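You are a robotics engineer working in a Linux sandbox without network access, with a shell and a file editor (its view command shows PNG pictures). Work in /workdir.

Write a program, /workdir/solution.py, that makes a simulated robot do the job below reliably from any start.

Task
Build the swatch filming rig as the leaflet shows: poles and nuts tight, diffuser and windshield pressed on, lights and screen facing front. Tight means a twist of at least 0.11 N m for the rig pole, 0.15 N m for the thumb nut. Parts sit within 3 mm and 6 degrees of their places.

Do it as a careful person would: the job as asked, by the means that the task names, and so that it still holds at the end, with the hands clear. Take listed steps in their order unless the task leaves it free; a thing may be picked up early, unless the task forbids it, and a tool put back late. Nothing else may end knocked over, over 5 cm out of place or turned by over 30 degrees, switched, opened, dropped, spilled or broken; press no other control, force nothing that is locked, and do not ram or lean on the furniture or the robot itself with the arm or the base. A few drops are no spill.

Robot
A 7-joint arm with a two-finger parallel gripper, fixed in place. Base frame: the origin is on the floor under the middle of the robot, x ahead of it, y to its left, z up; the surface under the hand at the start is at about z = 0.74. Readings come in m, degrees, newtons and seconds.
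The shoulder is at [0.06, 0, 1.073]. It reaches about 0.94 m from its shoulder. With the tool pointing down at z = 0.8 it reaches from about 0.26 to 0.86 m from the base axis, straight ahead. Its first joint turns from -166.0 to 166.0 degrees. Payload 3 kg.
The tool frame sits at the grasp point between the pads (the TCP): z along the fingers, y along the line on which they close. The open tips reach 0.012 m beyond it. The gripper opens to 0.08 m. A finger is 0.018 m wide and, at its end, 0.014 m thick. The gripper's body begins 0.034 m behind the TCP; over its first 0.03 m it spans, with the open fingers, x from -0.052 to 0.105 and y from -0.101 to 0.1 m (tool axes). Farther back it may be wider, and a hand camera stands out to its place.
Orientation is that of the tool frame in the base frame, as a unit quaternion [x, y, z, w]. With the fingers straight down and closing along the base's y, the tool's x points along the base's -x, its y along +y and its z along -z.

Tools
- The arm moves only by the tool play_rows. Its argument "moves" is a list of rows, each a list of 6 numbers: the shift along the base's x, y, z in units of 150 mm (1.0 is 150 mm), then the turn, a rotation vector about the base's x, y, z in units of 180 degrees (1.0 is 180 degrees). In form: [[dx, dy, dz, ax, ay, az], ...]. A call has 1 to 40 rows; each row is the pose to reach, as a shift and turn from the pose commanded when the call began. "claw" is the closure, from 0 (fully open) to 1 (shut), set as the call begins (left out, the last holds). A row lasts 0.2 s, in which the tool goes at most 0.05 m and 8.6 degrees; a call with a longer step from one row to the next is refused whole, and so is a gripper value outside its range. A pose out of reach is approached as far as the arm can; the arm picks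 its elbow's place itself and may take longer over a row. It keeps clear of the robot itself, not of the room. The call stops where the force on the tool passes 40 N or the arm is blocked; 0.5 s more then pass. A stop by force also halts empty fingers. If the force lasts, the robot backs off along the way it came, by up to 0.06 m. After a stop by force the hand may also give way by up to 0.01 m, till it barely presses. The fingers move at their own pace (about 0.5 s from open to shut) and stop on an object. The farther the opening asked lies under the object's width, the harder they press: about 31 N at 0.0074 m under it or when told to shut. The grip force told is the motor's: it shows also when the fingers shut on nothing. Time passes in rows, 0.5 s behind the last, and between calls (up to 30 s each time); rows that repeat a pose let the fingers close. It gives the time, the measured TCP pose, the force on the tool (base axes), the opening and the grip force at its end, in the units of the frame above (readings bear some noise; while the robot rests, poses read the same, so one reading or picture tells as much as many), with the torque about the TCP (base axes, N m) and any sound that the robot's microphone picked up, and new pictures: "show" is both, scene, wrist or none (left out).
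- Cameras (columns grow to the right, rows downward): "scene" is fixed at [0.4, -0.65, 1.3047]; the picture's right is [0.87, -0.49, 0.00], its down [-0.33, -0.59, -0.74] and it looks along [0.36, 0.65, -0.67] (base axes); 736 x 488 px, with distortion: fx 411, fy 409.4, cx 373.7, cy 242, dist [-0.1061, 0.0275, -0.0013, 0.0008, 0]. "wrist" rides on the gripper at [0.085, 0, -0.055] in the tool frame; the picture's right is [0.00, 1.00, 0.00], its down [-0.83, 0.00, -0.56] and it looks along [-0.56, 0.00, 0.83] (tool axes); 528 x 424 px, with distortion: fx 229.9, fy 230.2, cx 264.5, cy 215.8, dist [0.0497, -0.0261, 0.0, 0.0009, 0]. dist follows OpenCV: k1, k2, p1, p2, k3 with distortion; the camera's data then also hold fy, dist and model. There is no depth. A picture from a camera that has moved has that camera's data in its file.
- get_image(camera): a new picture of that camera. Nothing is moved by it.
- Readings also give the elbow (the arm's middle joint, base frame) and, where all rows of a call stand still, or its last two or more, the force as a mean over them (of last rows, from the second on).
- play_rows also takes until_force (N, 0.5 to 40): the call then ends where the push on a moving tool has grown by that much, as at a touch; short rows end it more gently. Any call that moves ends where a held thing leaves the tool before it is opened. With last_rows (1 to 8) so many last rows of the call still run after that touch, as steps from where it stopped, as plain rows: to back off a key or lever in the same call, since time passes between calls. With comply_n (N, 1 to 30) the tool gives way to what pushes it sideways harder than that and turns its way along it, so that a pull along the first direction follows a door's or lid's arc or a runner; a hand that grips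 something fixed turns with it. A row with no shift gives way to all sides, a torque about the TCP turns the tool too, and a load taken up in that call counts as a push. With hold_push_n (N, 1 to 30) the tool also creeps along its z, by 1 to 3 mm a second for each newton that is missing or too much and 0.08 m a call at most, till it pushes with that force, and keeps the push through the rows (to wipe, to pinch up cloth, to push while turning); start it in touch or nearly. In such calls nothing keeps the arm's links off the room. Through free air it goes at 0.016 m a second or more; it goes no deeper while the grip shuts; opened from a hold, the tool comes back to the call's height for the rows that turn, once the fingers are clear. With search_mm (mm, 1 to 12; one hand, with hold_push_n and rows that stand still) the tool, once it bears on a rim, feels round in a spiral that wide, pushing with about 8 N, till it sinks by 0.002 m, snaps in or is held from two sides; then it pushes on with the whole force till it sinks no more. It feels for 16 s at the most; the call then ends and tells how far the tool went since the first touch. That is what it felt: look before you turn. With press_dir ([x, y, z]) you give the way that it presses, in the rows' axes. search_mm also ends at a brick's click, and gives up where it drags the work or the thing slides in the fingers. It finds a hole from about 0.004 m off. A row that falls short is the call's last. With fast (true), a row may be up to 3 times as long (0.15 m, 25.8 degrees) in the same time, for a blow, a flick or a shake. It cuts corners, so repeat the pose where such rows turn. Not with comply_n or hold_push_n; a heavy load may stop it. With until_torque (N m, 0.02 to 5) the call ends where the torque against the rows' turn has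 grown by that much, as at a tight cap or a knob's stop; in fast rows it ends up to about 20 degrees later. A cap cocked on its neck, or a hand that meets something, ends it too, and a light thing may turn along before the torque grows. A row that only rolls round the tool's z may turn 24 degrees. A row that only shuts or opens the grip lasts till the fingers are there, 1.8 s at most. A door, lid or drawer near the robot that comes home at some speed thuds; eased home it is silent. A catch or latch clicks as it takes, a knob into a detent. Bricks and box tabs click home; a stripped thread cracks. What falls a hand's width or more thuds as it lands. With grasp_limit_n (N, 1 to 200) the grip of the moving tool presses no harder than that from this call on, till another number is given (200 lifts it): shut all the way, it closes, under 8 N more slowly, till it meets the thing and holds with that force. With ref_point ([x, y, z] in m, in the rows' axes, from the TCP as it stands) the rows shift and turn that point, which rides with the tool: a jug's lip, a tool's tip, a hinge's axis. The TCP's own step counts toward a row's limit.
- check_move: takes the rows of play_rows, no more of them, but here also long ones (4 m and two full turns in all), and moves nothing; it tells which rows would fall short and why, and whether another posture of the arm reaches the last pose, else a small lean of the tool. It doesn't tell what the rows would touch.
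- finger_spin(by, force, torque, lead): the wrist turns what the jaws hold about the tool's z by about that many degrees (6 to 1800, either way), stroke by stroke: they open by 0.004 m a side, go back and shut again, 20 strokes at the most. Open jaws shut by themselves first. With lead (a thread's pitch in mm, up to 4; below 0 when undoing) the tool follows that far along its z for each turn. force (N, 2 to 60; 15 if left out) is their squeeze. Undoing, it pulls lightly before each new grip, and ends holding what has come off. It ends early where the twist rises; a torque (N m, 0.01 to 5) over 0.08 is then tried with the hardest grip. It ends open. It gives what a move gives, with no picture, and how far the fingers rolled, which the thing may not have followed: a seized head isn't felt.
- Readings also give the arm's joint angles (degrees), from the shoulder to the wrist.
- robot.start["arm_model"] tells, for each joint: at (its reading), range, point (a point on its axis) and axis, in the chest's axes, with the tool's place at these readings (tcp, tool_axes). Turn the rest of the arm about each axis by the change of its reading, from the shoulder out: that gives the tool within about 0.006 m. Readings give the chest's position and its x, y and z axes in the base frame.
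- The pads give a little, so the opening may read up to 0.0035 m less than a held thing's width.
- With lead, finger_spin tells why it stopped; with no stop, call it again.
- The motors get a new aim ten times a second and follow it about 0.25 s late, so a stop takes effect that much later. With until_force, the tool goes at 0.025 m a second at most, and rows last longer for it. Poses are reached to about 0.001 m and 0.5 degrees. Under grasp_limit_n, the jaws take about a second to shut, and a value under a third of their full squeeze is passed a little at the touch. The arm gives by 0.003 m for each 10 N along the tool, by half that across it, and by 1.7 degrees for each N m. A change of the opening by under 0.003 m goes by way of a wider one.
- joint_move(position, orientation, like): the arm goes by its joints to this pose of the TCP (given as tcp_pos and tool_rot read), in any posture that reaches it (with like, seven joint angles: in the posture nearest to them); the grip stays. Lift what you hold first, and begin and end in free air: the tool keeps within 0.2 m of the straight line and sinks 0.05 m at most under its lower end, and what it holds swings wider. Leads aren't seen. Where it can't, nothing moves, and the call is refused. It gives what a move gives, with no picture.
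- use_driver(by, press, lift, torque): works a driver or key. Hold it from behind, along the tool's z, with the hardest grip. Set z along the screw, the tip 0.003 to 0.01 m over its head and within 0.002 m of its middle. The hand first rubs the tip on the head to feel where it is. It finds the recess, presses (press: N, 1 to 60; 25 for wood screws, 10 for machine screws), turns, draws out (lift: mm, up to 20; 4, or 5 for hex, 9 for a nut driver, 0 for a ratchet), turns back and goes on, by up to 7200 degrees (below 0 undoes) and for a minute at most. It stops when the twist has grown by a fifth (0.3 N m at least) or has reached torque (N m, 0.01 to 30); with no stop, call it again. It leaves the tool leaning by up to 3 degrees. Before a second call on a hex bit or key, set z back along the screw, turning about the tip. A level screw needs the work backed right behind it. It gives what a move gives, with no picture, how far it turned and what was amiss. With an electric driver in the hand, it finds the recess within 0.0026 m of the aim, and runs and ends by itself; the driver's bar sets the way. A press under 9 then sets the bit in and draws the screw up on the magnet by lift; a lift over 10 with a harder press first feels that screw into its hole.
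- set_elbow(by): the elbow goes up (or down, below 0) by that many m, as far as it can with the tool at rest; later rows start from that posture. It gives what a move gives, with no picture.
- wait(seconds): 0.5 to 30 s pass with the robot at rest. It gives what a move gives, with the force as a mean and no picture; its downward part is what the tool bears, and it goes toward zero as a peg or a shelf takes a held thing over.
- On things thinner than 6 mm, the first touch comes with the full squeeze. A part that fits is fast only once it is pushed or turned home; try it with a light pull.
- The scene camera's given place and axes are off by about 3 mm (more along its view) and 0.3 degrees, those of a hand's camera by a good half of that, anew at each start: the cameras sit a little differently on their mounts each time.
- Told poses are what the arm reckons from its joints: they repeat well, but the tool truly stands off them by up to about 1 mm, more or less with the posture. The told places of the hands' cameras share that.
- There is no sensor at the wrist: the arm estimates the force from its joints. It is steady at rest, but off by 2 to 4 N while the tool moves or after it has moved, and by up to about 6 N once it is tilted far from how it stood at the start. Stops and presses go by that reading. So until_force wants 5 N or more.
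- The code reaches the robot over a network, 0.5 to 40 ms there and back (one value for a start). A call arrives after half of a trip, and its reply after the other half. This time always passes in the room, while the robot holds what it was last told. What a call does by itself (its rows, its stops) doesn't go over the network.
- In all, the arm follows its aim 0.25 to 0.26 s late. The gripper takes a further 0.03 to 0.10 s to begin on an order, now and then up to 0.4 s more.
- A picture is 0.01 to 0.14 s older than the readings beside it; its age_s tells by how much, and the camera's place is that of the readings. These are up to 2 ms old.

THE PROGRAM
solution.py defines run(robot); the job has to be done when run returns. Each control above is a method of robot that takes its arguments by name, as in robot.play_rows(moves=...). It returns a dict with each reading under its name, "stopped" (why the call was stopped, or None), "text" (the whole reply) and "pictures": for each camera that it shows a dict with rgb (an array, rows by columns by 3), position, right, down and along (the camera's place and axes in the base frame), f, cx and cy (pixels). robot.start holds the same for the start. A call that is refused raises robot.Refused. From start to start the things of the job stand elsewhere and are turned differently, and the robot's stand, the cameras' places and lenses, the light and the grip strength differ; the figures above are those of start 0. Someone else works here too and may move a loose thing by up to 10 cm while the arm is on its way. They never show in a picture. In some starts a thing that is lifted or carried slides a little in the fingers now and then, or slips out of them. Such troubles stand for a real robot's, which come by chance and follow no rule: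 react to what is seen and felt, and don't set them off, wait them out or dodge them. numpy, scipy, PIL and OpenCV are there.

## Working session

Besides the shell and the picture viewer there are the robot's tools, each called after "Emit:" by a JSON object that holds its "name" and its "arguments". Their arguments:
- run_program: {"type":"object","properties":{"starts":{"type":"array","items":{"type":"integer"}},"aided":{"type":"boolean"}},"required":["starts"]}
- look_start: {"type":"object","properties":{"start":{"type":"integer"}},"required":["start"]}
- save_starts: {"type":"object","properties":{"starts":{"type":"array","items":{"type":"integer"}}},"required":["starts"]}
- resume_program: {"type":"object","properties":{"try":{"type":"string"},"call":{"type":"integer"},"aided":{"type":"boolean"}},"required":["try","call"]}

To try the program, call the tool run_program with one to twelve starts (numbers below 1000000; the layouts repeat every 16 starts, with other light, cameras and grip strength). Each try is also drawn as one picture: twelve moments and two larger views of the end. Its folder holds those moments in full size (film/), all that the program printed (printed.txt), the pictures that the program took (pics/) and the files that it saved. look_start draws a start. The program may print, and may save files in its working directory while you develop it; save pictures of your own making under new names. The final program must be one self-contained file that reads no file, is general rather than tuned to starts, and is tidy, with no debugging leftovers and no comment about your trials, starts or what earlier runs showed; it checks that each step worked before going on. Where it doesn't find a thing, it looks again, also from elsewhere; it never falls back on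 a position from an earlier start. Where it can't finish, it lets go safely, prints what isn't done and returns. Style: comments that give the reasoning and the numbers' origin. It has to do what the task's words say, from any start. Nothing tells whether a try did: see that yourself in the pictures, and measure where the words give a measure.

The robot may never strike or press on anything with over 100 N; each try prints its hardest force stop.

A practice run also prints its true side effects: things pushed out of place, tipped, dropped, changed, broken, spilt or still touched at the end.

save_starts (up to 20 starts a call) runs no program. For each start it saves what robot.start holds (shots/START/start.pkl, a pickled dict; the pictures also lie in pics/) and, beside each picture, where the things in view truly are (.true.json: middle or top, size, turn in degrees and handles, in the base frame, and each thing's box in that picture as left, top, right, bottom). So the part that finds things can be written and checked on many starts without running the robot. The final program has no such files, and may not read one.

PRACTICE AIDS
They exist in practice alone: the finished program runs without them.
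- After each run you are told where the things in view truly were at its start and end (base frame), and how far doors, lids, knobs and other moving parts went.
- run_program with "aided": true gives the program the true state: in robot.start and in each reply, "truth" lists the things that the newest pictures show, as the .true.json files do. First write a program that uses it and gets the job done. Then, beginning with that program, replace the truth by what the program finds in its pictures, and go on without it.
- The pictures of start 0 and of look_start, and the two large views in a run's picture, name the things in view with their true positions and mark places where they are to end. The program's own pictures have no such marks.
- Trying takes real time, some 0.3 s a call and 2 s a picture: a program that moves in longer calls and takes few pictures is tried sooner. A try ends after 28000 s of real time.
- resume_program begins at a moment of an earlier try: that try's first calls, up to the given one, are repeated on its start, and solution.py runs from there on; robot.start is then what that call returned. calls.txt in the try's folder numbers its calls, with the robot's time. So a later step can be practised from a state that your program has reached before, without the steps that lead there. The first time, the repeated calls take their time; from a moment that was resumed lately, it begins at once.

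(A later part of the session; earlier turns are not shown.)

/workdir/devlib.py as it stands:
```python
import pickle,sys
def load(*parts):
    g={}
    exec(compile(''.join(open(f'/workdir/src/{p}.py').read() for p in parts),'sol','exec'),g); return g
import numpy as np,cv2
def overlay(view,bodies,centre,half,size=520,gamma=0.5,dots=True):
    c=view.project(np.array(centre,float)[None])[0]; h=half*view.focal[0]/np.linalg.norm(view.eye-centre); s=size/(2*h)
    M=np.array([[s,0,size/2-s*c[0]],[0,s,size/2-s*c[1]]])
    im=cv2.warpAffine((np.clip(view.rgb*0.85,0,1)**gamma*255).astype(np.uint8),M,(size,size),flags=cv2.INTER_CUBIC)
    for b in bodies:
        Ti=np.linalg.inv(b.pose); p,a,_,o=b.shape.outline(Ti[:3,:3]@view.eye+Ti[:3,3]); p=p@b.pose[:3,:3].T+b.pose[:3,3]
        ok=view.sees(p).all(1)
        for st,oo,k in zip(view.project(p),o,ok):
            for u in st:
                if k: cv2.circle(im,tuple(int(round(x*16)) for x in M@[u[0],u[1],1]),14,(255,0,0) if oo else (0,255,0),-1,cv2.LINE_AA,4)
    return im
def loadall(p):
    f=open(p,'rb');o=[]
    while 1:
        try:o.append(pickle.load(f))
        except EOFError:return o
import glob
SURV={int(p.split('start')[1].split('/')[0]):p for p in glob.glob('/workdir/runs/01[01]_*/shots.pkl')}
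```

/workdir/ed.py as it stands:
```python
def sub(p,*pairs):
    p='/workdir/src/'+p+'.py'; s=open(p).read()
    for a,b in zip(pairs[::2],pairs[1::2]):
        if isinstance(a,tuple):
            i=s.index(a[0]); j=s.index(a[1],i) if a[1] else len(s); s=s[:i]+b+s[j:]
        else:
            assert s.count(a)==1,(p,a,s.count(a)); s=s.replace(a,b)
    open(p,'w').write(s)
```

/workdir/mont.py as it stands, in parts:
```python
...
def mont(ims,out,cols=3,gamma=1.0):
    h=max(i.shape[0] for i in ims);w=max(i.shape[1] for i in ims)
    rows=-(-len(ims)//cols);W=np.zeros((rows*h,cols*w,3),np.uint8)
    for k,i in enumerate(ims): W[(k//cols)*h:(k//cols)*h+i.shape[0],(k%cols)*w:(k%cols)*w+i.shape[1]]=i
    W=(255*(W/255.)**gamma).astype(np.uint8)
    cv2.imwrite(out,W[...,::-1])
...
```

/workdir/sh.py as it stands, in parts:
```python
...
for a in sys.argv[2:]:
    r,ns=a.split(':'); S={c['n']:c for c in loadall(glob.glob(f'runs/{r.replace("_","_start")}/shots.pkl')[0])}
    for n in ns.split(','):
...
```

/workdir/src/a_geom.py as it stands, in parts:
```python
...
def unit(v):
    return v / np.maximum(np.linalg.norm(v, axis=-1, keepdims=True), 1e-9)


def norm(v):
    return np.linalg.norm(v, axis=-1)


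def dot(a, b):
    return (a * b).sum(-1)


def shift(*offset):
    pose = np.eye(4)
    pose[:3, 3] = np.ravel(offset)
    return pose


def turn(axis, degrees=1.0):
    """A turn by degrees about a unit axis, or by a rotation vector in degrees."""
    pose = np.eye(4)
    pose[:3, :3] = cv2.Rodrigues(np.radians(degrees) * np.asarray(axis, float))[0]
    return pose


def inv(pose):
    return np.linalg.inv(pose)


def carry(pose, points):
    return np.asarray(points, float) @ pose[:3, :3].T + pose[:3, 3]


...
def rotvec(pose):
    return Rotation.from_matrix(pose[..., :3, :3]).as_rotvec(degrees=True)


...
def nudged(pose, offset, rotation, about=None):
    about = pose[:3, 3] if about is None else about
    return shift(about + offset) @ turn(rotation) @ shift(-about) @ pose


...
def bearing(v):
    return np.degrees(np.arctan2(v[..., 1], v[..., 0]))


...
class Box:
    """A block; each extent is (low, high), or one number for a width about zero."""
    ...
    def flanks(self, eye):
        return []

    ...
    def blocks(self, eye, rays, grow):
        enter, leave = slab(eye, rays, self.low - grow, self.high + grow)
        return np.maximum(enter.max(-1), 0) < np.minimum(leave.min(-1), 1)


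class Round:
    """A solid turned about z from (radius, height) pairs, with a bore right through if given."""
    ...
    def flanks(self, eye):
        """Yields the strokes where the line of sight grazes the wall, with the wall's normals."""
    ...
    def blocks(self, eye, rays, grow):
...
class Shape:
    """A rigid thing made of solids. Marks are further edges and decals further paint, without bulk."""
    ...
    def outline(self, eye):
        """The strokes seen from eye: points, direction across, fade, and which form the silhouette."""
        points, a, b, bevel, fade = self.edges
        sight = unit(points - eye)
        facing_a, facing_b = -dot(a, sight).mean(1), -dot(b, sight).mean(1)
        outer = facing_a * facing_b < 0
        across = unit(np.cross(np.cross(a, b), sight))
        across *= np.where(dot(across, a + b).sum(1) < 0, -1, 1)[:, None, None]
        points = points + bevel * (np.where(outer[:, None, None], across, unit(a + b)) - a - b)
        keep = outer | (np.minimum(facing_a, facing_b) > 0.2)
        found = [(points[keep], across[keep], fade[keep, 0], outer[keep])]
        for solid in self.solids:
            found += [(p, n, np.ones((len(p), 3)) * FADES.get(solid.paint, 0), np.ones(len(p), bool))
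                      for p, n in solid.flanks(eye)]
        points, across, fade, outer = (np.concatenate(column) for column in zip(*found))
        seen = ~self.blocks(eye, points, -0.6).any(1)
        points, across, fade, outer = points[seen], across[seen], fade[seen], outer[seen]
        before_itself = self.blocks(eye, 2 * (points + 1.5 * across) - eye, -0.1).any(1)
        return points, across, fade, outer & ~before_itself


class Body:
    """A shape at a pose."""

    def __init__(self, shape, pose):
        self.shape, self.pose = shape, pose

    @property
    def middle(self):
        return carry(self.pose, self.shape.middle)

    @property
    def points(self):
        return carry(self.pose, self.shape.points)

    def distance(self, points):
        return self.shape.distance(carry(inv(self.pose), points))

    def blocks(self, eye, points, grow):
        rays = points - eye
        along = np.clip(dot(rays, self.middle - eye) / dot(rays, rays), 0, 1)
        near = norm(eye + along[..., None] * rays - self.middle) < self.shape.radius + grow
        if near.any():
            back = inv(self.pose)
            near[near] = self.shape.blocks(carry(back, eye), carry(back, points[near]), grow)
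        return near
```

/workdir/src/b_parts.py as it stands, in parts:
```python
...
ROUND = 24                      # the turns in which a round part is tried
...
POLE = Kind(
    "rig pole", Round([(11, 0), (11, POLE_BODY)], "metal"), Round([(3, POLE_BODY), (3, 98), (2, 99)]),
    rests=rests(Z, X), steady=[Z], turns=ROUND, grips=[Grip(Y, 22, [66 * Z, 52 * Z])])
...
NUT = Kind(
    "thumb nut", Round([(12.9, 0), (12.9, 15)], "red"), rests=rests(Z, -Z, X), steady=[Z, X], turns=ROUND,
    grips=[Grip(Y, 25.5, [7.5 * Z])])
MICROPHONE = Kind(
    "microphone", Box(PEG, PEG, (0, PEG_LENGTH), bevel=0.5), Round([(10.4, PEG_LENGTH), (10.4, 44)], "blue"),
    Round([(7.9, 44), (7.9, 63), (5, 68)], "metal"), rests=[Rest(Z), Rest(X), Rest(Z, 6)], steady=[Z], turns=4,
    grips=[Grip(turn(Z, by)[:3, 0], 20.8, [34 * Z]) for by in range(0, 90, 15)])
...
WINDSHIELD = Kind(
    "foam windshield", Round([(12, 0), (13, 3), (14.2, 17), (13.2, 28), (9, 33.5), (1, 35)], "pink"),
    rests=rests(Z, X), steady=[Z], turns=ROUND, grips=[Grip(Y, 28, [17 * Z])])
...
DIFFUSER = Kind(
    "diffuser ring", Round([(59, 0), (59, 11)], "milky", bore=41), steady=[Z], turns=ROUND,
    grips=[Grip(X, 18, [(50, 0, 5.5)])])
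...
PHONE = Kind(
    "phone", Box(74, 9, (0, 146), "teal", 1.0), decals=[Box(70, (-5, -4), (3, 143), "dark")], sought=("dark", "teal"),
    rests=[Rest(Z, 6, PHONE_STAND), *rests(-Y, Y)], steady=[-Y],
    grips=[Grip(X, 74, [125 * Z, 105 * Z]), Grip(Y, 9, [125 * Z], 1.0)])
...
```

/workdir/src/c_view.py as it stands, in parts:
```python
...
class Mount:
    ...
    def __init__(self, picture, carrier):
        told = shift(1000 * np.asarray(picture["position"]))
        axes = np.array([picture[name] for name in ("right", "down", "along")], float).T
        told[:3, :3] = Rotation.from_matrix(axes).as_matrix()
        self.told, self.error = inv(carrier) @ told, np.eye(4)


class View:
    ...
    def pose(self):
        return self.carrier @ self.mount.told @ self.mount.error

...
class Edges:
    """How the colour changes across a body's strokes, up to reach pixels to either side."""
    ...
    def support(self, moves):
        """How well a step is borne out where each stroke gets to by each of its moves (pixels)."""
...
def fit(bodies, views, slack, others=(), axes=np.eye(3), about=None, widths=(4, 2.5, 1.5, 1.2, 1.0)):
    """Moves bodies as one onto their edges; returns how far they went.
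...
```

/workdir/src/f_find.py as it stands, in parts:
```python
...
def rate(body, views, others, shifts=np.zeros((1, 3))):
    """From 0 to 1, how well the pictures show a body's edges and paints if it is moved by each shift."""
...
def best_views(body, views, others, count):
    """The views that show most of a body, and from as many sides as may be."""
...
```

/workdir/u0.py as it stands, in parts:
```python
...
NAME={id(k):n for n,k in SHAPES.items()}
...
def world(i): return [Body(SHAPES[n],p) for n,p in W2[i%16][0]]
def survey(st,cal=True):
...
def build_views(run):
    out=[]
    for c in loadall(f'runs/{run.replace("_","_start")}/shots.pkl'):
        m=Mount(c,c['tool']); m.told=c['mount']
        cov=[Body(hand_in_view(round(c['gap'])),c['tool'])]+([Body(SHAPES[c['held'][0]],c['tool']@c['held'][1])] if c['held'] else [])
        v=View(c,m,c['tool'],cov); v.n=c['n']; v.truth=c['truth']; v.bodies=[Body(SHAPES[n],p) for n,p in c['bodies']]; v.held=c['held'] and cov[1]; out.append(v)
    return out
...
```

View /workdir/pics/a.png

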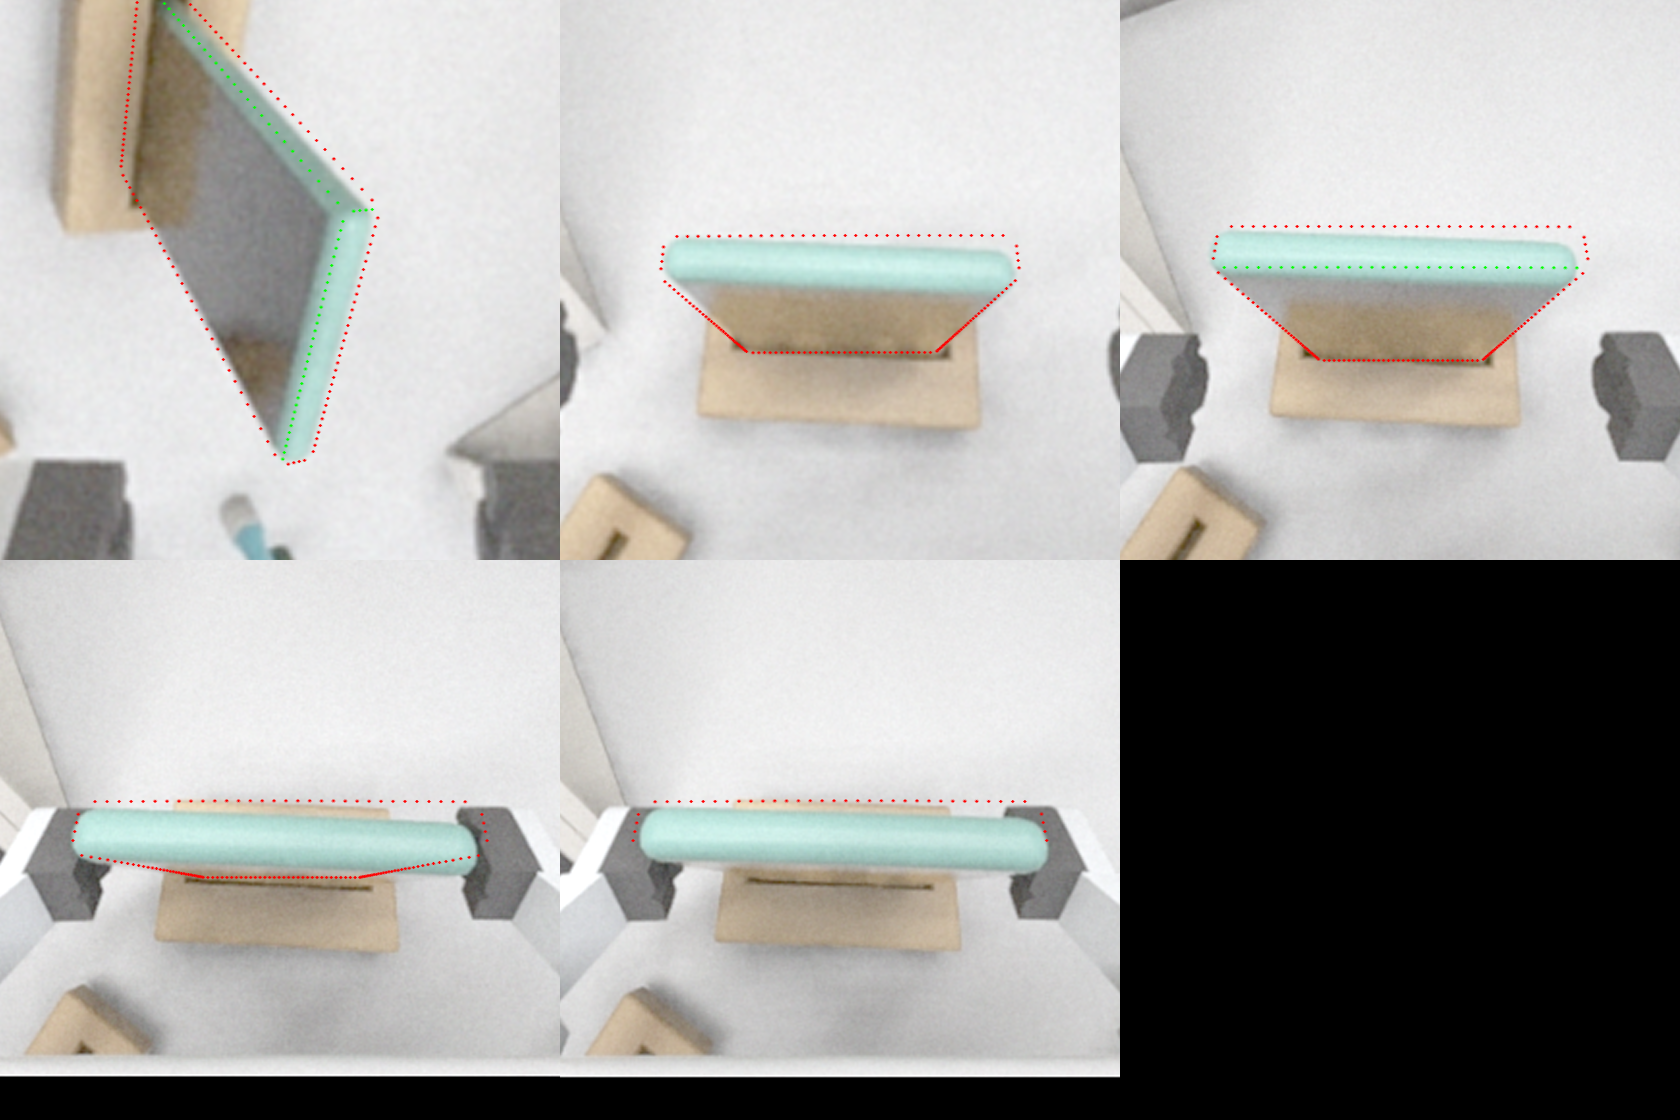

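```bash
cd /workdir; cat > u6.py <<'E'
from u0 import *
from collections import defaultdict
rng=np.random.default_rng(0); R=defaultdict(list)
def one(tag,cases):
    out=[]
    for b,W,O in cases:
        rd=len(b.shape.alike)==ROUND; c=Body(b.shape,nudged(b.pose,rng.normal(0,1,3)*(X+Y),Z*rng.normal(0,60/b.shape.radius)*(not rd),b.middle))
        for _ in range(2): fit([c],W,(3,3,.4,0,0,3*(not rd)),O)
        out.append((NAME[id(b.shape)],(c.middle-b.middle)[:2],rotvec(c.pose@inv(b.pose))[2],rate(c,W,O)[0]))
    m=np.median([o[1] for o in out],0)
    for n,d,y,r in out: R[n,tag].append((norm(d-m),abs(y),r))
for st in sorted(SURV):
    V=survey(st)[1:]; B=world(st); C=[]
    for b in B:
        if isinstance(b.shape,Kind) and b.pose[2,2]>.9:
            O=[o for o in B if o is not b]; W=best_views(b,V,O,3)
            if all(any(t['name']==b.shape.name and norm(1000*np.array(t['centre'])-b.middle)<2 for t in v.truth) for v in W[:1]): C.append((b,W,O))
    one('far',C)
for r in('012_0','012_13','012_2','012_4','015_1','015_2','015_4','015_13'):
    try: V=build_views(r)
    except Exception as e: continue
    C=[]
    for i in range(4,len(V)):
        if V[i].held and not V[i-1].held:
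            k=V[i].held.shape; b=min([b for b in V[i-1].bodies if b.shape is k],key=lambda b:norm(b.middle-V[i].held.middle))
            T=[t for v in V[i-4:i-1] for t in v.truth if t['name']==k.name and norm(1000*np.array(t['centre'])-b.middle)<6 and t['tilt']<5]
            if T: t=T[-1]; C.append((Body(k,shift(1000*np.array(t['centre'][:2]+[b.middle[2]/1000]))@turn(Z,t['yaw'])@shift(-k.middle)),V[i-4:i],[o for o in V[i-1].bodies if o is not b]))
    if len(C)>3: one('near',C)
for n in sorted({k[0] for k in R}):
    print('%-11s'%n,*['%s %2d rms %.2f max %.1f yaw %.1f r %.2f/%.2f |'%(t,len(a),np.sqrt((a[:,0]**2).mean()),a[:,0].max(),np.sqrt((a[:,1]**2).mean()),a[:,2].mean(),a[:,2].min()) for t in('far','near') if R[n,t] for a in[np.array(R[n,t])]])
E
export OMP_NUM_THREADS=1 OPENBLAS_NUM_THREADS=1; python3 u6.py > o1.txt 2>&1 &
sleep 6; cd /workdir; python3 - <<'E'
from ed import sub
sub('a_geom',('# The way in which red','def strokes'),'''# A mix of red, green and blue that rises on stepping off a paint. For the coloured paints it is
# blind to grey, and so to shadows.
FADES = {"dark": (0.33, 0.33, 0.33), "cream": (-0.33, -0.33, -0.33), "red": (-1, 0.5, 0.5), "pink": (-1.5, 1.5, 0),
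         "blue": (1.5, 0, -1.5), "yellow": (-0.5, -0.5, 1), "orange": (-1, 0, 1), "teal": (2, -1, -1),
         "white": (-1.5, -0.5, 2), "wood": (-1, 0, 1)}


''','self.half[k] - min(1.5, self.half[k] / 2)','self.half[k] - min(max(self.bevel, 1.5), self.half[k] / 2)')
sub('c_view','''            self.slope = norm(slope) / self.STEP / np.sqrt(3) * np.where(dot(slope, fade[:, None]) < 0, 0.15, 1)''',
'''            any_step = norm(slope) / np.sqrt(3) * np.where(fade.any(1), 0.1, 1)[:, None]
            self.slope = np.maximum(dot(slope, fade[:, None]), any_step) / self.STEP''')
sub('b_parts',('PARTS_BLOCK =','FOOT = Kind'),'''PARTS_BLOCK = Shape(Box((-83, 27), 44, (-6, 12.5), "wood", 2.0))
FILTER_HOLDER = Shape(Box(60, 40, (-4, 15), "wood", 2.0))
PHONE_STAND = Shape(Box(100, 56, (-6, 20.5), "wood", 2.0))
REMOTE_HOLDER = Shape(Box(50, 40, (-4, 12), "wood", 2.0))

''','(0, 34), "white", 1.0)','(0, 34), "white", 2.5)','Box(30, 9, (0, 50), "yellow")','Box(30, 9.5, (0, 50), "yellow", 2.5)','"teal", 1.0)','"teal", 3.0)')
E
python3 u6.py > o2.txt 2>&1; wait; cat o1.txt; echo; cat o2.txt
```

```text
BAR         far 14 rms 1.10 max 1.8 yaw 0.3 r 0.71/0.64 | near  5 rms 0.76 max 1.1 yaw 0.2 r 0.72/0.68 |
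BATTERY     far 14 rms 0.85 max 1.3 yaw 1.6 r 0.47/0.39 | near  5 rms 1.26 max 1.9 yaw 0.4 r 0.62/0.50 |
DIFFUSER    far 14 rms 1.61 max 2.3 yaw 0.0 r 0.64/0.56 | near  3 rms 0.57 max 0.6 yaw 0.0 r 0.60/0.56 |
FILL_LIGHT  far 14 rms 0.62 max 1.1 yaw 0.5 r 0.62/0.57 | near  5 rms 0.75 max 0.9 yaw 0.3 r 0.63/0.59 |
FILTER      far 14 rms 1.37 max 2.3 yaw 1.2 r 0.60/0.50 | near  5 rms 0.74 max 1.1 yaw 1.1 r 0.57/0.52 |
FOOT        far 14 rms 0.58 max 1.0 yaw 0.3 r 0.76/0.73 |
MICROPHONE  far 13 rms 0.55 max 1.0 yaw 1.4 r 0.66/0.57 | near  5 rms 0.25 max 0.4 yaw 1.6 r 0.70/0.65 |
NUT         far 28 rms 0.87 max 1.7 yaw 0.0 r 0.71/0.59 | near 11 rms 1.49 max 2.1 yaw 0.0 r 0.65/0.53 |
PHONE       far 14 rms 1.36 max 1.9 yaw 3.4 r 0.51/0.39 | near  1 rms 1.89 max 1.9 yaw 0.3 r 0.50/0.50 |
POLE        far 28 rms 1.01 max 2.1 yaw 0.0 r 0.64/0.48 | near 10 rms 0.67 max 1.2 yaw 0.0 r 0.62/0.55 |
REMOTE      far 14 rms 1.09 max 1.9 yaw 2.8 r 0.54/0.46 | near  1 rms 0.78 max 0.8 yaw 0.7 r 0.57/0.57 |
RING_LIGHT  far 14 rms 1.32 max 1.9 yaw 0.3 r 0.61/0.57 | near  3 rms 0.76 max 0.9 yaw 0.3 r 0.53/0.51 |
WINDSHIELD  far 14 rms 0.78 max 1.4 yaw 0.0 r 0.64/0.54 | near  3 rms 1.13 max 1.4 yaw 0.0 r 0.61/0.59 |

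BAR         far 14 rms 1.09 max 1.8 yaw 0.3 r 0.71/0.64 | near  5 rms 0.76 max 1.3 yaw 0.2 r 0.72/0.68 |
BATTERY     far 14 rms 0.93 max 1.6 yaw 0.9 r 0.45/0.35 | near  5 rms 1.04 max 1.3 yaw 0.4 r 0.49/0.42 |
DIFFUSER    far 14 rms 1.59 max 2.3 yaw 0.0 r 0.64/0.56 | near  3 rms 0.70 max 0.8 yaw 0.0 r 0.60/0.56 |
FILL_LIGHT  far 14 rms 0.54 max 0.8 yaw 0.4 r 0.61/0.52 | near  5 rms 0.78 max 0.9 yaw 0.3 r 0.63/0.59 |
FILTER      far 14 rms 0.65 max 1.4 yaw 0.9 r 0.56/0.48 | near  5 rms 0.80 max 1.2 yaw 0.3 r 0.60/0.55 |
FOOT        far 14 rms 0.66 max 1.2 yaw 0.3 r 0.76/0.73 |
MICROPHONE  far 13 rms 0.88 max 1.4 yaw 1.4 r 0.55/0.47 | near  5 rms 0.60 max 1.0 yaw 1.6 r 0.63/0.59 |
NUT         far 28 rms 1.24 max 2.6 yaw 0.0 r 0.57/0.43 | near 11 rms 2.11 max 2.8 yaw 0.0 r 0.56/0.46 |
PHONE       far 14 rms 1.09 max 1.7 yaw 0.8 r 0.57/0.41 | near  1 rms 2.98 max 3.0 yaw 0.4 r 0.34/0.34 |
POLE        far 28 rms 1.09 max 2.2 yaw 0.0 r 0.64/0.48 | near 10 rms 0.70 max 1.3 yaw 0.0 r 0.62/0.55 |
REMOTE      far 14 rms 1.24 max 2.6 yaw 1.9 r 0.53/0.42 | near  1 rms 1.19 max 1.2 yaw 0.2 r 0.49/0.49 |
RING_LIGHT  far 14 rms 1.29 max 2.0 yaw 0.3 r 0.59/0.55 | near  3 rms 0.86 max 1.1 yaw 0.3 r 0.51/0.49 |
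WINDSHIELD  far 14 rms 0.68 max 1.5 yaw 0.0 r 0.67/0.56 | near  3 rms 1.02 max 1.5 yaw 0.0 r 0.66/0.63 |
```

```bash
cd /workdir; python3 - <<'E'
from ed import sub
sub('c_view','''            any_step = norm(slope) / np.sqrt(3) * np.where(fade.any(1), 0.1, 1)[:, None]
            self.slope = np.maximum(dot(slope, fade[:, None]), any_step) / self.STEP''',
'''            steep = norm(slope) / np.sqrt(3)
            least = steep * np.where(fade.any(1), 0.1, 1)[:, None]
            self.slope = np.clip(dot(slope, fade[:, None]), least, steep) / self.STEP''')
sub('a_geom',('FADES = ','def strokes'),'''FADES = {"dark": (1, 1, 1), "cream": (-1, -1, -1), "red": (-4, 2, 2), "pink": (-3, 3, 0), "blue": (6, 0, -6),
         "yellow": (-1, -1, 2), "orange": (-1.5, 0, 1.5), "teal": (4, -2, -2), "white": (-3, -1, 4), "wood": (-2, 0, 2)}


''')
E
python3 u6.py; cat > u4.py <<'E'
from u0 import *
ims=[]
for r,k in(('015_2',NUT),('015_13',NUT),('015_13',DIFFUSER),('015_2',PHONE)):
    V=build_views(r); i=[i for i in range(4,len(V)) if V[i].held and not V[i-1].held and V[i].held.shape is k][0]
    b=min([b for b in V[i-1].bodies if b.shape is k],key=lambda b:norm(b.middle-V[i].held.middle))
    print(fit([b],V[i-4:i],(3,3,.4,0,0,3),V[i-1].bodies),[1000*np.array(t['centre'])-b.middle for t in V[i-2].truth if t['name']==k.name and norm(1000*np.array(t['centre'])-b.middle)<9])
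    ims+=[overlay(v,[b],b.middle+(k is PHONE)*50*Z,min(b.shape.radius*1.3,65),400) for v in V[i-4:i]]
mont(ims,'pics/a.png',4)
E
python3 u4.py
```

```text
BAR         far 14 rms 1.12 max 1.9 yaw 0.3 r 0.71/0.64 | near  5 rms 0.71 max 1.1 yaw 0.2 r 0.72/0.68 |
BATTERY     far 14 rms 0.92 max 1.3 yaw 1.3 r 0.51/0.41 | near  5 rms 0.98 max 1.1 yaw 0.3 r 0.58/0.50 |
DIFFUSER    far 14 rms 1.62 max 2.4 yaw 0.0 r 0.64/0.56 | near  3 rms 0.59 max 0.6 yaw 0.0 r 0.60/0.56 |
FILL_LIGHT  far 14 rms 0.57 max 1.1 yaw 0.4 r 0.61/0.52 | near  5 rms 0.75 max 0.9 yaw 0.3 r 0.63/0.59 |
FILTER      far 14 rms 1.04 max 1.7 yaw 1.5 r 0.59/0.45 | near  5 rms 0.73 max 1.1 yaw 0.8 r 0.57/0.53 |
FOOT        far 14 rms 0.58 max 1.2 yaw 0.3 r 0.76/0.73 |
MICROPHONE  far 13 rms 0.61 max 1.1 yaw 1.5 r 0.65/0.56 | near  5 rms 0.24 max 0.4 yaw 1.6 r 0.69/0.65 |
NUT         far 28 rms 0.90 max 1.7 yaw 0.0 r 0.72/0.61 | near 11 rms 1.44 max 2.0 yaw 0.0 r 0.65/0.52 |
PHONE       far 14 rms 1.35 max 2.8 yaw 0.9 r 0.56/0.45 | near  1 rms 1.12 max 1.1 yaw 0.0 r 0.42/0.42 |
POLE        far 28 rms 1.01 max 2.3 yaw 0.0 r 0.64/0.48 | near 10 rms 0.68 max 1.3 yaw 0.0 r 0.62/0.55 |
REMOTE      far 14 rms 1.19 max 2.6 yaw 1.2 r 0.57/0.46 | near  1 rms 1.02 max 1.0 yaw 0.2 r 0.52/0.52 |
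RING_LIGHT  far 14 rms 1.31 max 2.0 yaw 0.3 r 0.59/0.55 | near  3 rms 0.81 max 1.0 yaw 0.3 r 0.51/0.49 |
WINDSHIELD  far 14 rms 0.76 max 1.4 yaw 0.0 r 0.63/0.56 | near  3 rms 1.16 max 1.5 yaw 0.0 r 0.62/0.60 |
[-0.61  0.25 -0.14  0.    0.    0.05] [array([ 1.55, -0.78,  0.23])]
[-0.02  0.19  0.18  0.    0.   -0.01] [array([ 0.36, -0.46,  0.09])]
[ 0.03  0.    0.07 -0.    0.    0.33] [array([-0.47,  0.36, -1.29])]
[-0.77  0.74 -0.13  0.   -0.   -0.98] [array([-0.08,  1.24,  0.4 ])]
```

View /workdir/pics/a.png

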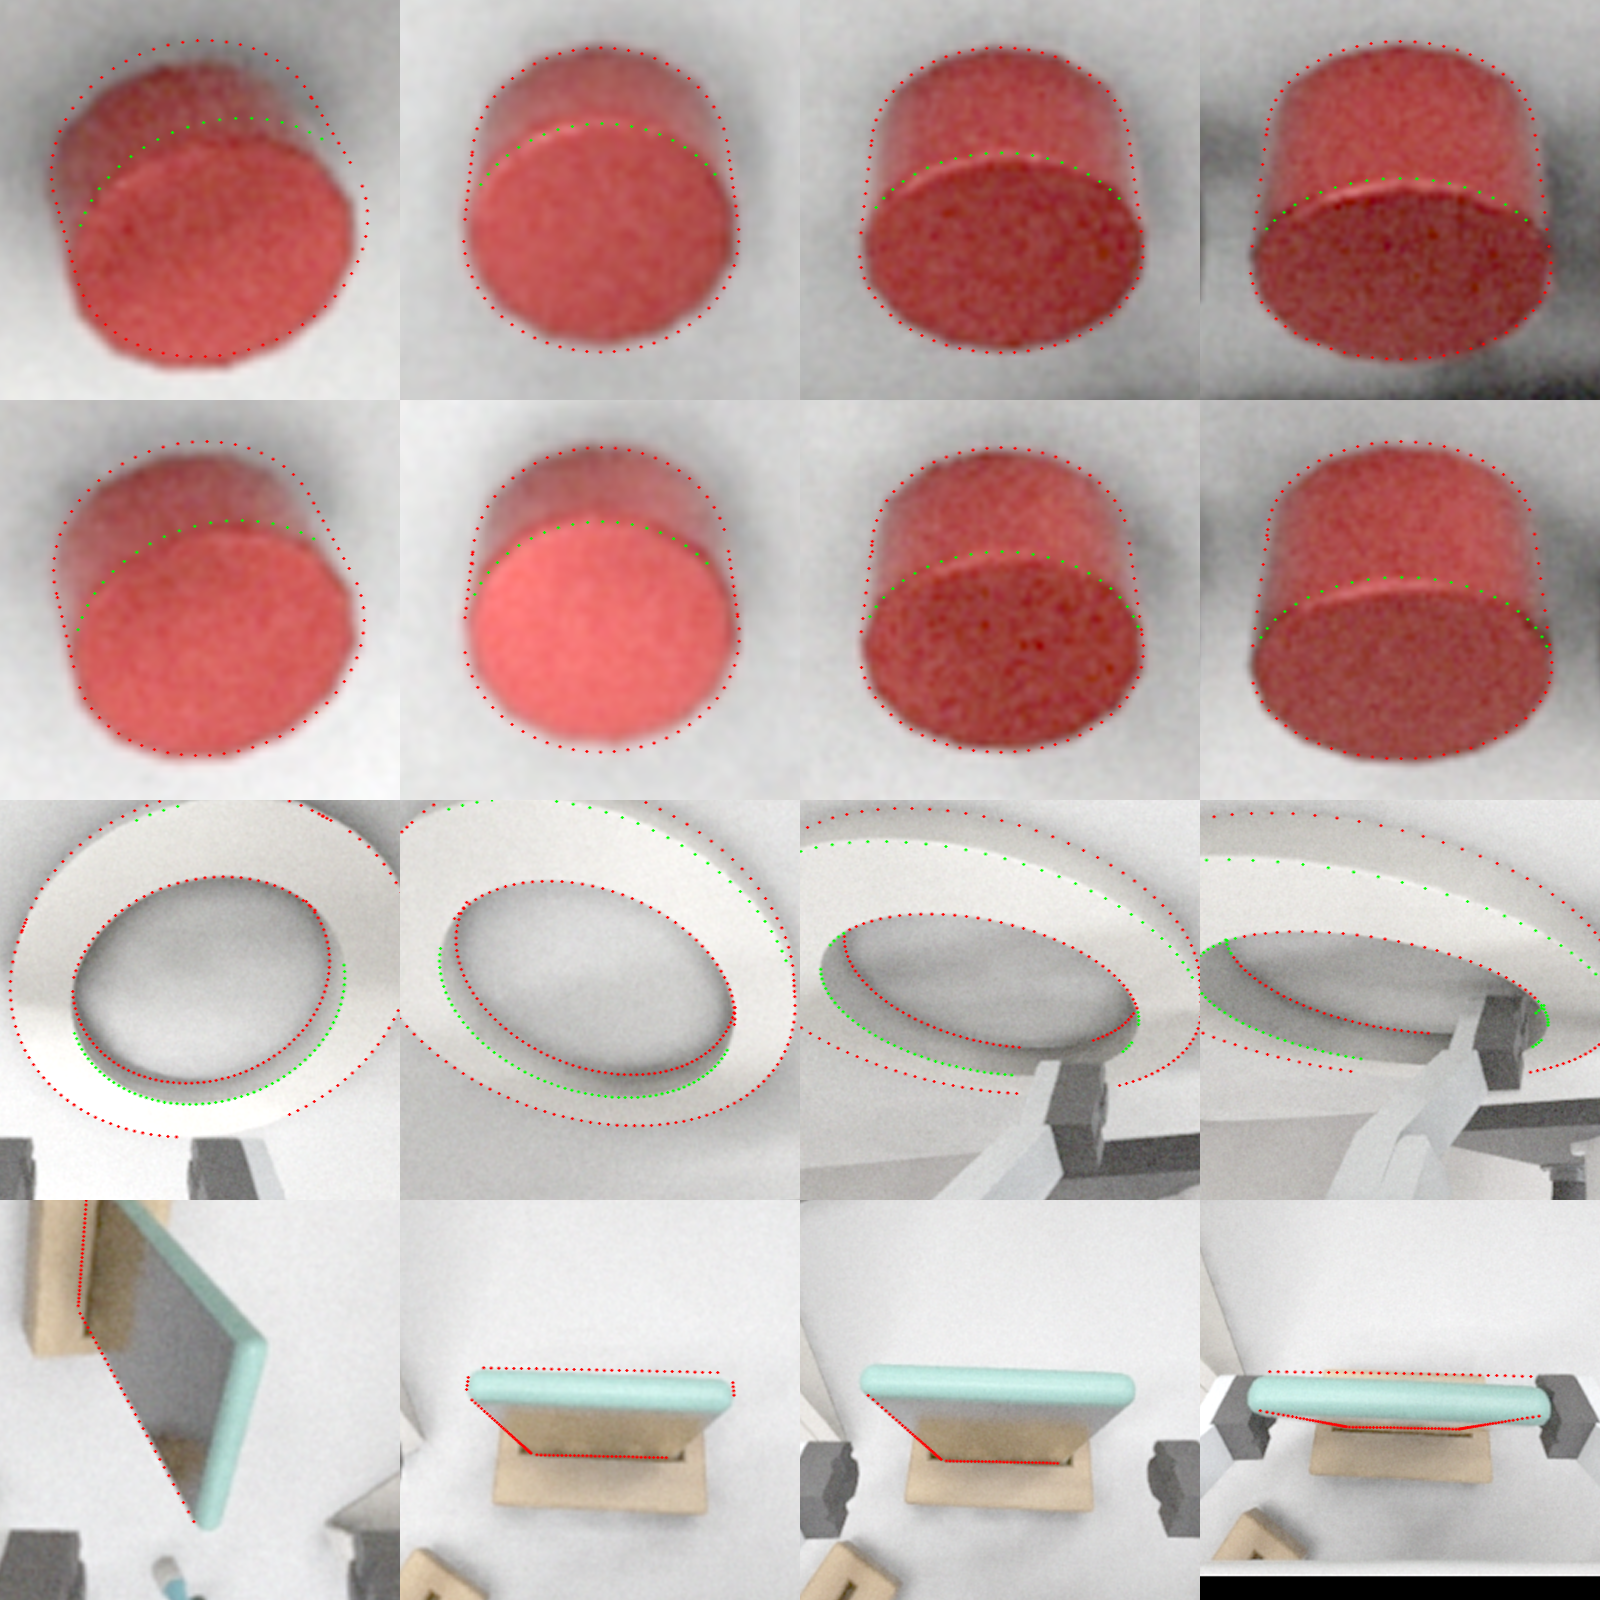

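```bash
cd /workdir; python3 - <<'E'
from ed import sub
sub('a_geom',('        points = points + bevel * (np.where','class Body'),'''        rounded = points + bevel * (np.where(outer[:, None, None], across, unit(a + b)) - a - b)
        keep = outer | (np.minimum(facing_a, facing_b) > 0.2)
        found = [(points[keep], rounded[keep], across[keep], fade[keep, 0], outer[keep])]
        for solid in self.solids:
            found += [(p, p, n, np.ones((len(p), 3)) * FADES.get(solid.paint, 0), np.ones(len(p), bool))
                      for p, n in solid.flanks(eye)]
        columns = [np.concatenate(column) for column in zip(*found)]
        seen = ~self.blocks(eye, columns[0], -0.6).any(1)
        points, rounded, across, fade, outer = (column[seen] for column in columns)
        before_itself = self.blocks(eye, 2 * (points + 1.5 * across) - eye, -0.1).any(1)
        return rounded, across, fade, outer & ~before_itself


''')
s=open('u6.py').read().replace("(3,3,.4,0","(3,3,float(sys.argv[1]),0").replace("for _ in range(2): fit","for _ in range(1): fit").replace("('012_0','012_13','012_2','012_4',","(")
open('u6.py','w').write(s)
E
export OMP_NUM_THREADS=1 OPENBLAS_NUM_THREADS=1; python3 u6.py .5 > o1.txt 2>&1 & python3 u6.py 1.5 > o2.txt 2>&1; wait; cat o1.txt; echo; cat o2.txt
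```

```text
BAR         far 14 rms 0.96 max 1.6 yaw 0.2 r 0.71/0.64 | near  3 rms 0.50 max 0.6 yaw 0.2 r 0.71/0.68 |
BATTERY     far 14 rms 0.72 max 1.2 yaw 1.0 r 0.48/0.42 | near  3 rms 0.72 max 1.1 yaw 0.5 r 0.53/0.50 |
DIFFUSER    far 14 rms 1.55 max 2.3 yaw 0.0 r 0.63/0.56 | near  3 rms 0.52 max 0.6 yaw 0.0 r 0.59/0.54 |
FILL_LIGHT  far 14 rms 0.56 max 1.1 yaw 0.4 r 0.61/0.52 | near  3 rms 0.66 max 0.7 yaw 0.3 r 0.62/0.58 |
FILTER      far 14 rms 1.01 max 1.6 yaw 1.5 r 0.58/0.46 | near  3 rms 0.84 max 1.0 yaw 0.9 r 0.57/0.52 |
FOOT        far 14 rms 0.55 max 1.1 yaw 0.3 r 0.76/0.73 |
MICROPHONE  far 13 rms 0.55 max 1.0 yaw 1.4 r 0.65/0.55 | near  3 rms 0.26 max 0.3 yaw 0.6 r 0.68/0.65 |
NUT         far 28 rms 0.86 max 1.7 yaw 0.0 r 0.72/0.59 | near  7 rms 1.37 max 1.8 yaw 0.0 r 0.65/0.53 |
PHONE       far 14 rms 1.24 max 1.9 yaw 0.9 r 0.52/0.48 | near  1 rms 0.76 max 0.8 yaw 0.3 r 0.41/0.41 |
POLE        far 28 rms 1.02 max 2.3 yaw 0.0 r 0.64/0.48 | near  6 rms 1.12 max 2.3 yaw 0.0 r 0.57/0.37 |
REMOTE      far 14 rms 0.89 max 1.7 yaw 1.4 r 0.55/0.48 | near  1 rms 0.47 max 0.5 yaw 1.2 r 0.52/0.52 |
RING_LIGHT  far 14 rms 1.15 max 1.8 yaw 0.3 r 0.60/0.55 | near  3 rms 0.76 max 1.3 yaw 0.3 r 0.50/0.44 |
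WINDSHIELD  far 14 rms 0.71 max 1.5 yaw 0.0 r 0.62/0.54 | near  3 rms 1.00 max 1.3 yaw 0.0 r 0.62/0.60 |

BAR         far 14 rms 1.11 max 2.2 yaw 0.2 r 0.71/0.65 | near  3 rms 0.56 max 0.7 yaw 0.2 r 0.71/0.68 |
BATTERY     far 14 rms 0.70 max 1.1 yaw 1.0 r 0.48/0.42 | near  3 rms 0.70 max 1.1 yaw 0.5 r 0.54/0.50 |
DIFFUSER    far 14 rms 1.49 max 2.2 yaw 0.0 r 0.64/0.58 | near  3 rms 0.54 max 0.7 yaw 0.0 r 0.60/0.56 |
FILL_LIGHT  far 14 rms 0.55 max 1.0 yaw 0.3 r 0.61/0.52 | near  3 rms 0.60 max 0.7 yaw 0.3 r 0.62/0.58 |
FILTER      far 14 rms 0.85 max 1.4 yaw 1.5 r 0.59/0.45 | near  3 rms 0.79 max 0.9 yaw 0.8 r 0.58/0.52 |
FOOT        far 14 rms 0.55 max 1.1 yaw 0.3 r 0.76/0.73 |
MICROPHONE  far 13 rms 0.61 max 1.2 yaw 1.4 r 0.67/0.59 | near  3 rms 0.32 max 0.5 yaw 0.7 r 0.70/0.66 |
NUT         far 28 rms 0.93 max 1.6 yaw 0.0 r 0.71/0.62 | near  7 rms 1.35 max 1.8 yaw 0.0 r 0.66/0.53 |
PHONE       far 14 rms 1.31 max 2.4 yaw 0.9 r 0.52/0.47 | near  1 rms 0.88 max 0.9 yaw 0.3 r 0.43/0.43 |
POLE        far 28 rms 0.97 max 2.2 yaw 0.0 r 0.65/0.48 | near  6 rms 1.13 max 2.3 yaw 0.0 r 0.57/0.37 |
REMOTE      far 14 rms 0.87 max 1.7 yaw 1.2 r 0.56/0.47 | near  1 rms 0.50 max 0.5 yaw 1.2 r 0.52/0.52 |
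RING_LIGHT  far 14 rms 1.50 max 2.5 yaw 0.2 r 0.57/0.52 | near  3 rms 0.78 max 1.3 yaw 0.3 r 0.50/0.44 |
WINDSHIELD  far 14 rms 1.07 max 1.7 yaw 0.0 r 0.67/0.58 | near  3 rms 1.75 max 2.4 yaw 0.0 r 0.65/0.60 |
```

```bash
cd /workdir; cat > u4.py <<'E'
from u0 import *
for r in('015_2','015_13','015_4'):
    V=build_views(r); S=loadall(f'runs/{r.replace("_","_start")}/shots.pkl'); print(r,S[-1]['mount'][:3,3])
    for i in range(4,len(V)):
      if V[i].held and not V[i-1].held and V[i].held.shape in(NUT,POLE,WINDSHIELD,MICROPHONE):
        k=V[i].held.shape; b=min([b for b in V[i-1].bodies if b.shape is k],key=lambda b:norm(b.middle-V[i].held.middle))
        t=[1000*np.array(t['centre']) for t in V[i-2].truth if t['name']==k.name and norm(1000*np.array(t['centre'])-b.middle)<9][0]
        out=[]
        for j in range(i-4,i):
            c=Body(k,shift(*t[:2],740)); ax=turn(Z,bearing(V[j].carrier[:3,0]))[:3,:3]
            m=fit([c],[V[j]],(5,5,0,0,0,0),[o for o in V[j].bodies if norm(o.middle-b.middle)>9],ax)
            out.append('%s y%4.0f %.2f'%(m[:2].round(1),bearing(V[j].carrier[:3,0]),S[j]['age_s']))
        d=[1000*np.array(S[j]['position'])-carry(S[j]['tool'],(85,0,-55)) for j in range(i-4,i)]
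        print(k.name[:7],*out,np.ptp(d,axis=0).round(1))
E
python3 u4.py
```

```text
015_2 [ 87.45   0.51 -56.7 ]
rig pol [0.6 0.4] y -98 0.07 [ 0.4 -0.6] y  -6 0.09 [-0.4 -0.8] y  -6 0.09 [-0.4 -0.9] y  -6 0.09 [0.4 0.2 0.5]
rig pol [-0.1 -0.1] y-120 0.08 [-0.5 -0.6] y -24 0.07 [-0.2 -0.4] y -24 0.09 [-0.8 -0.7] y -24 0.09 [0.4 0.4 0.3]
thumb n [-0.4 -0.6] y-165 0.08 [-1.  -0.6] y -48 0.10 [-1.2 -0.9] y -48 0.09 [-1.5 -0.8] y -48 0.10 [0.1 0.2 0.5]
thumb n [-0.5 -0.6] y-145 0.08 [-1.1 -0.9] y -25 0.07 [-1.7 -1. ] y -25 0.10 [-1.8 -0.9] y -25 0.10 [0.1 0.5 0.4]
microph [-0.9 -0.6] y  15 0.10 [-0.7 -0.5] y 132 0.10 [-1.2 -0. ] y 132 0.10 [-1.   0.1] y 132 0.09 [0.5 0.2 0.4]
foam wi [ 0.2 -0.7] y-135 0.09 [ 0.8 -0.1] y 102 0.10 [ 0.2 -0.3] y 102 0.09 [-0.2 -0.5] y 102 0.10 [0.2 0.2 0.5]
015_13 [ 83.42   0.36 -53.56]
rig pol [-0.3 -1.3] y  20 0.05 [ 0.9 -0. ] y -76 0.03 [ 1.  -0.1] y -76 0.04 [ 1.2 -0.2] y -76 0.04 [0.2 0.2 0.4]
rig pol [0.2 0.2] y  25 0.04 [-0.5  0.3] y -90 0.05 [-0.1  0.5] y -90 0.04 [-0.1  0.1] y -90 0.04 [0.5 0.5 0.5]
thumb n [-0.2  0.2] y 135 0.03 [ 0.3 -0.6] y-112 0.03 [-0.2 -0.7] y-112 0.04 [-0.3 -0.6] y-112 0.05 [0.2 0.2 0.1]
thumb n [0.7 0.7] y-115 0.04 [-1.4  0.5] y 126 0.03 [-1.7  0.5] y 126 0.04 [-1.9  0.4] y 126 0.04 [0.6 0.5 0.1]
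microph [ 0.1 -0.3] y-177 0.03 [-1.2 -0.6] y  87 0.05 [-0.8 -0.2] y  87 0.03 [-1.1 -0.4] y  87 0.04 [0.4 0.2 0.2]
foam wi [ 1.1 -0.8] y -45 0.04 [2.1 0.1] y-118 0.03 [1.5 0.4] y-118 0.06 [1.2 0.4] y-118 0.04 [0.8 0.3 0.4]
015_4 [ 83.45   0.97 -53.07]
rig pol [-1.5  0.4] y  60 0.03 [-0.5 -1.5] y -30 0.04 [-0.8 -1.2] y -30 0.05 [-0.7 -0.9] y -30 0.04 [0.2 0.5 0.4]
rig pol [ 0.  -0.3] y-165 0.03 [-0.4 -1. ] y -46 0.03 [-0.3 -1. ] y -46 0.03 [-0.3 -1.1] y -46 0.04 [0.4 0.2 0.5]
thumb n [-1.2 -1.6] y -85 0.03 [-1.3  0.9] y  37 0.03 [-1.9  0.5] y  37 0.05 [-2.2  0.3] y  37 0.05 [0.3 0.4 0.2]
thumb n [-1.7 -0.8] y -45 0.04 [-0.5  0.4] y  62 0.04 [-1.1  0.5] y  62 0.02 [-1.5  0.5] y  62 0.04 [0.  0.2 0.3]
thumb n [-0.  0.] y -95 0.04 [-0.6  0.4] y 150 0.04 [-1.1  0.3] y 150 0.03 [-1.3  0.1] y 150 0.04 [0.7 0.3 0.5]
microph [-0.4 -0. ] y -35 0.03 [-1.   0.1] y  40 0.05 [-0.9  0. ] y  40 0.04 [-0.8 -0.2] y  40 0.05 [0.3 0.6 0.2]
foam wi [ 1.  -0.5] y-140 0.03 [0.8 0.1] y 122 0.04 [0.7 0. ] y 122 0.03 [0.7 0.1] y 122 0.04 [0.3 0.4 0.7]
```

```bash
cd /workdir; cat > u5.py <<'E'
from u0 import *
cases={}; ims=[]
for r in('015_2','015_13','015_4'):
    V=build_views(r)
    for i in range(4,len(V)):
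      if V[i].held and not V[i-1].held and V[i].held.shape in(NUT,POLE,WINDSHIELD,MICROPHONE):
        k=V[i].held.shape; b=min([b for b in V[i-1].bodies if b.shape is k],key=lambda b:norm(b.middle-V[i].held.middle))
        t=[t for t in V[i-2].truth if t['name']==k.name and norm(1000*np.array(t['centre'])-b.middle)<9][0]
        pose=shift(*1000*np.array(t['centre'][:2]),740)@turn(Z,t['yaw'])
        cases.setdefault(k,[]).append((pose,V[i-4:i],[o for o in V[i-1].bodies if 9<norm(o.middle-b.middle)<200]))
        if k in(WINDSHIELD,MICROPHONE) and r!='015_4': ims+=[overlay(v,[Body(k,pose)],b.middle,k.radius*1.2,400) for v in V[i-4:i]]
mont(ims,'pics/a.png',4)
sh=np.mgrid[-1.5:1.6:.25,-1.5:1.6:.25,:1].reshape(3,-1).T
for k,p,mk in((NUT,[12.9,0,15,.4],lambda p:Shape(Round([(p[0],p[1]),(p[0],p[2])],'red',bevel=p[3]),step=9)),
    (WINDSHIELD,[12,13,14.2,13.2,9,0,28,33.5],lambda p:Shape(Round([(p[0],p[5]),(p[1],3),(p[2],17),(p[3],p[6]),(p[4],p[7]),(1,35.5)],'pink'),step=9))):
    p=np.array(p,float); C=cases[k]
    def f(p):
        S=mk(p); t=0
        for pose,W,O in C:
            e=Edges(Body(S,pose),W,O,9); w=np.where(e.outer,1,.3); t+=(w@e.support(e.across@sh.T/e.pixel[:,None])/w.sum()-.04*norm(sh)**2).max()
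        return t/len(C)
    p0=p.copy(); best=b0=f(p)
    for st in(1,.5,.25,.25):
        for i in range(len(p)):
            for d in(st,-st):
                while 1:
                    q=p.copy(); q[i]+=d; v=f(q) if abs(q-p0).max()<2.6 else 0
                    if v>best+1e-3: best,p=v,q
                    else: break
    print(NAME[id(k)],len(C),p0,p,'%.2f %.2f'%(b0,best),flush=True)
E
python3 u5.py
```

```text
NUT 7 [12.9  0.  15.   0.4] [12.65  0.5  16.    0.9 ] 0.79 0.86
WINDSHIELD 3 [12.  13.  14.2 13.2  9.   0.  28.  33.5] [12.   14.25 14.7  14.2  11.    0.75 28.5  33.75] 0.66 0.85
```

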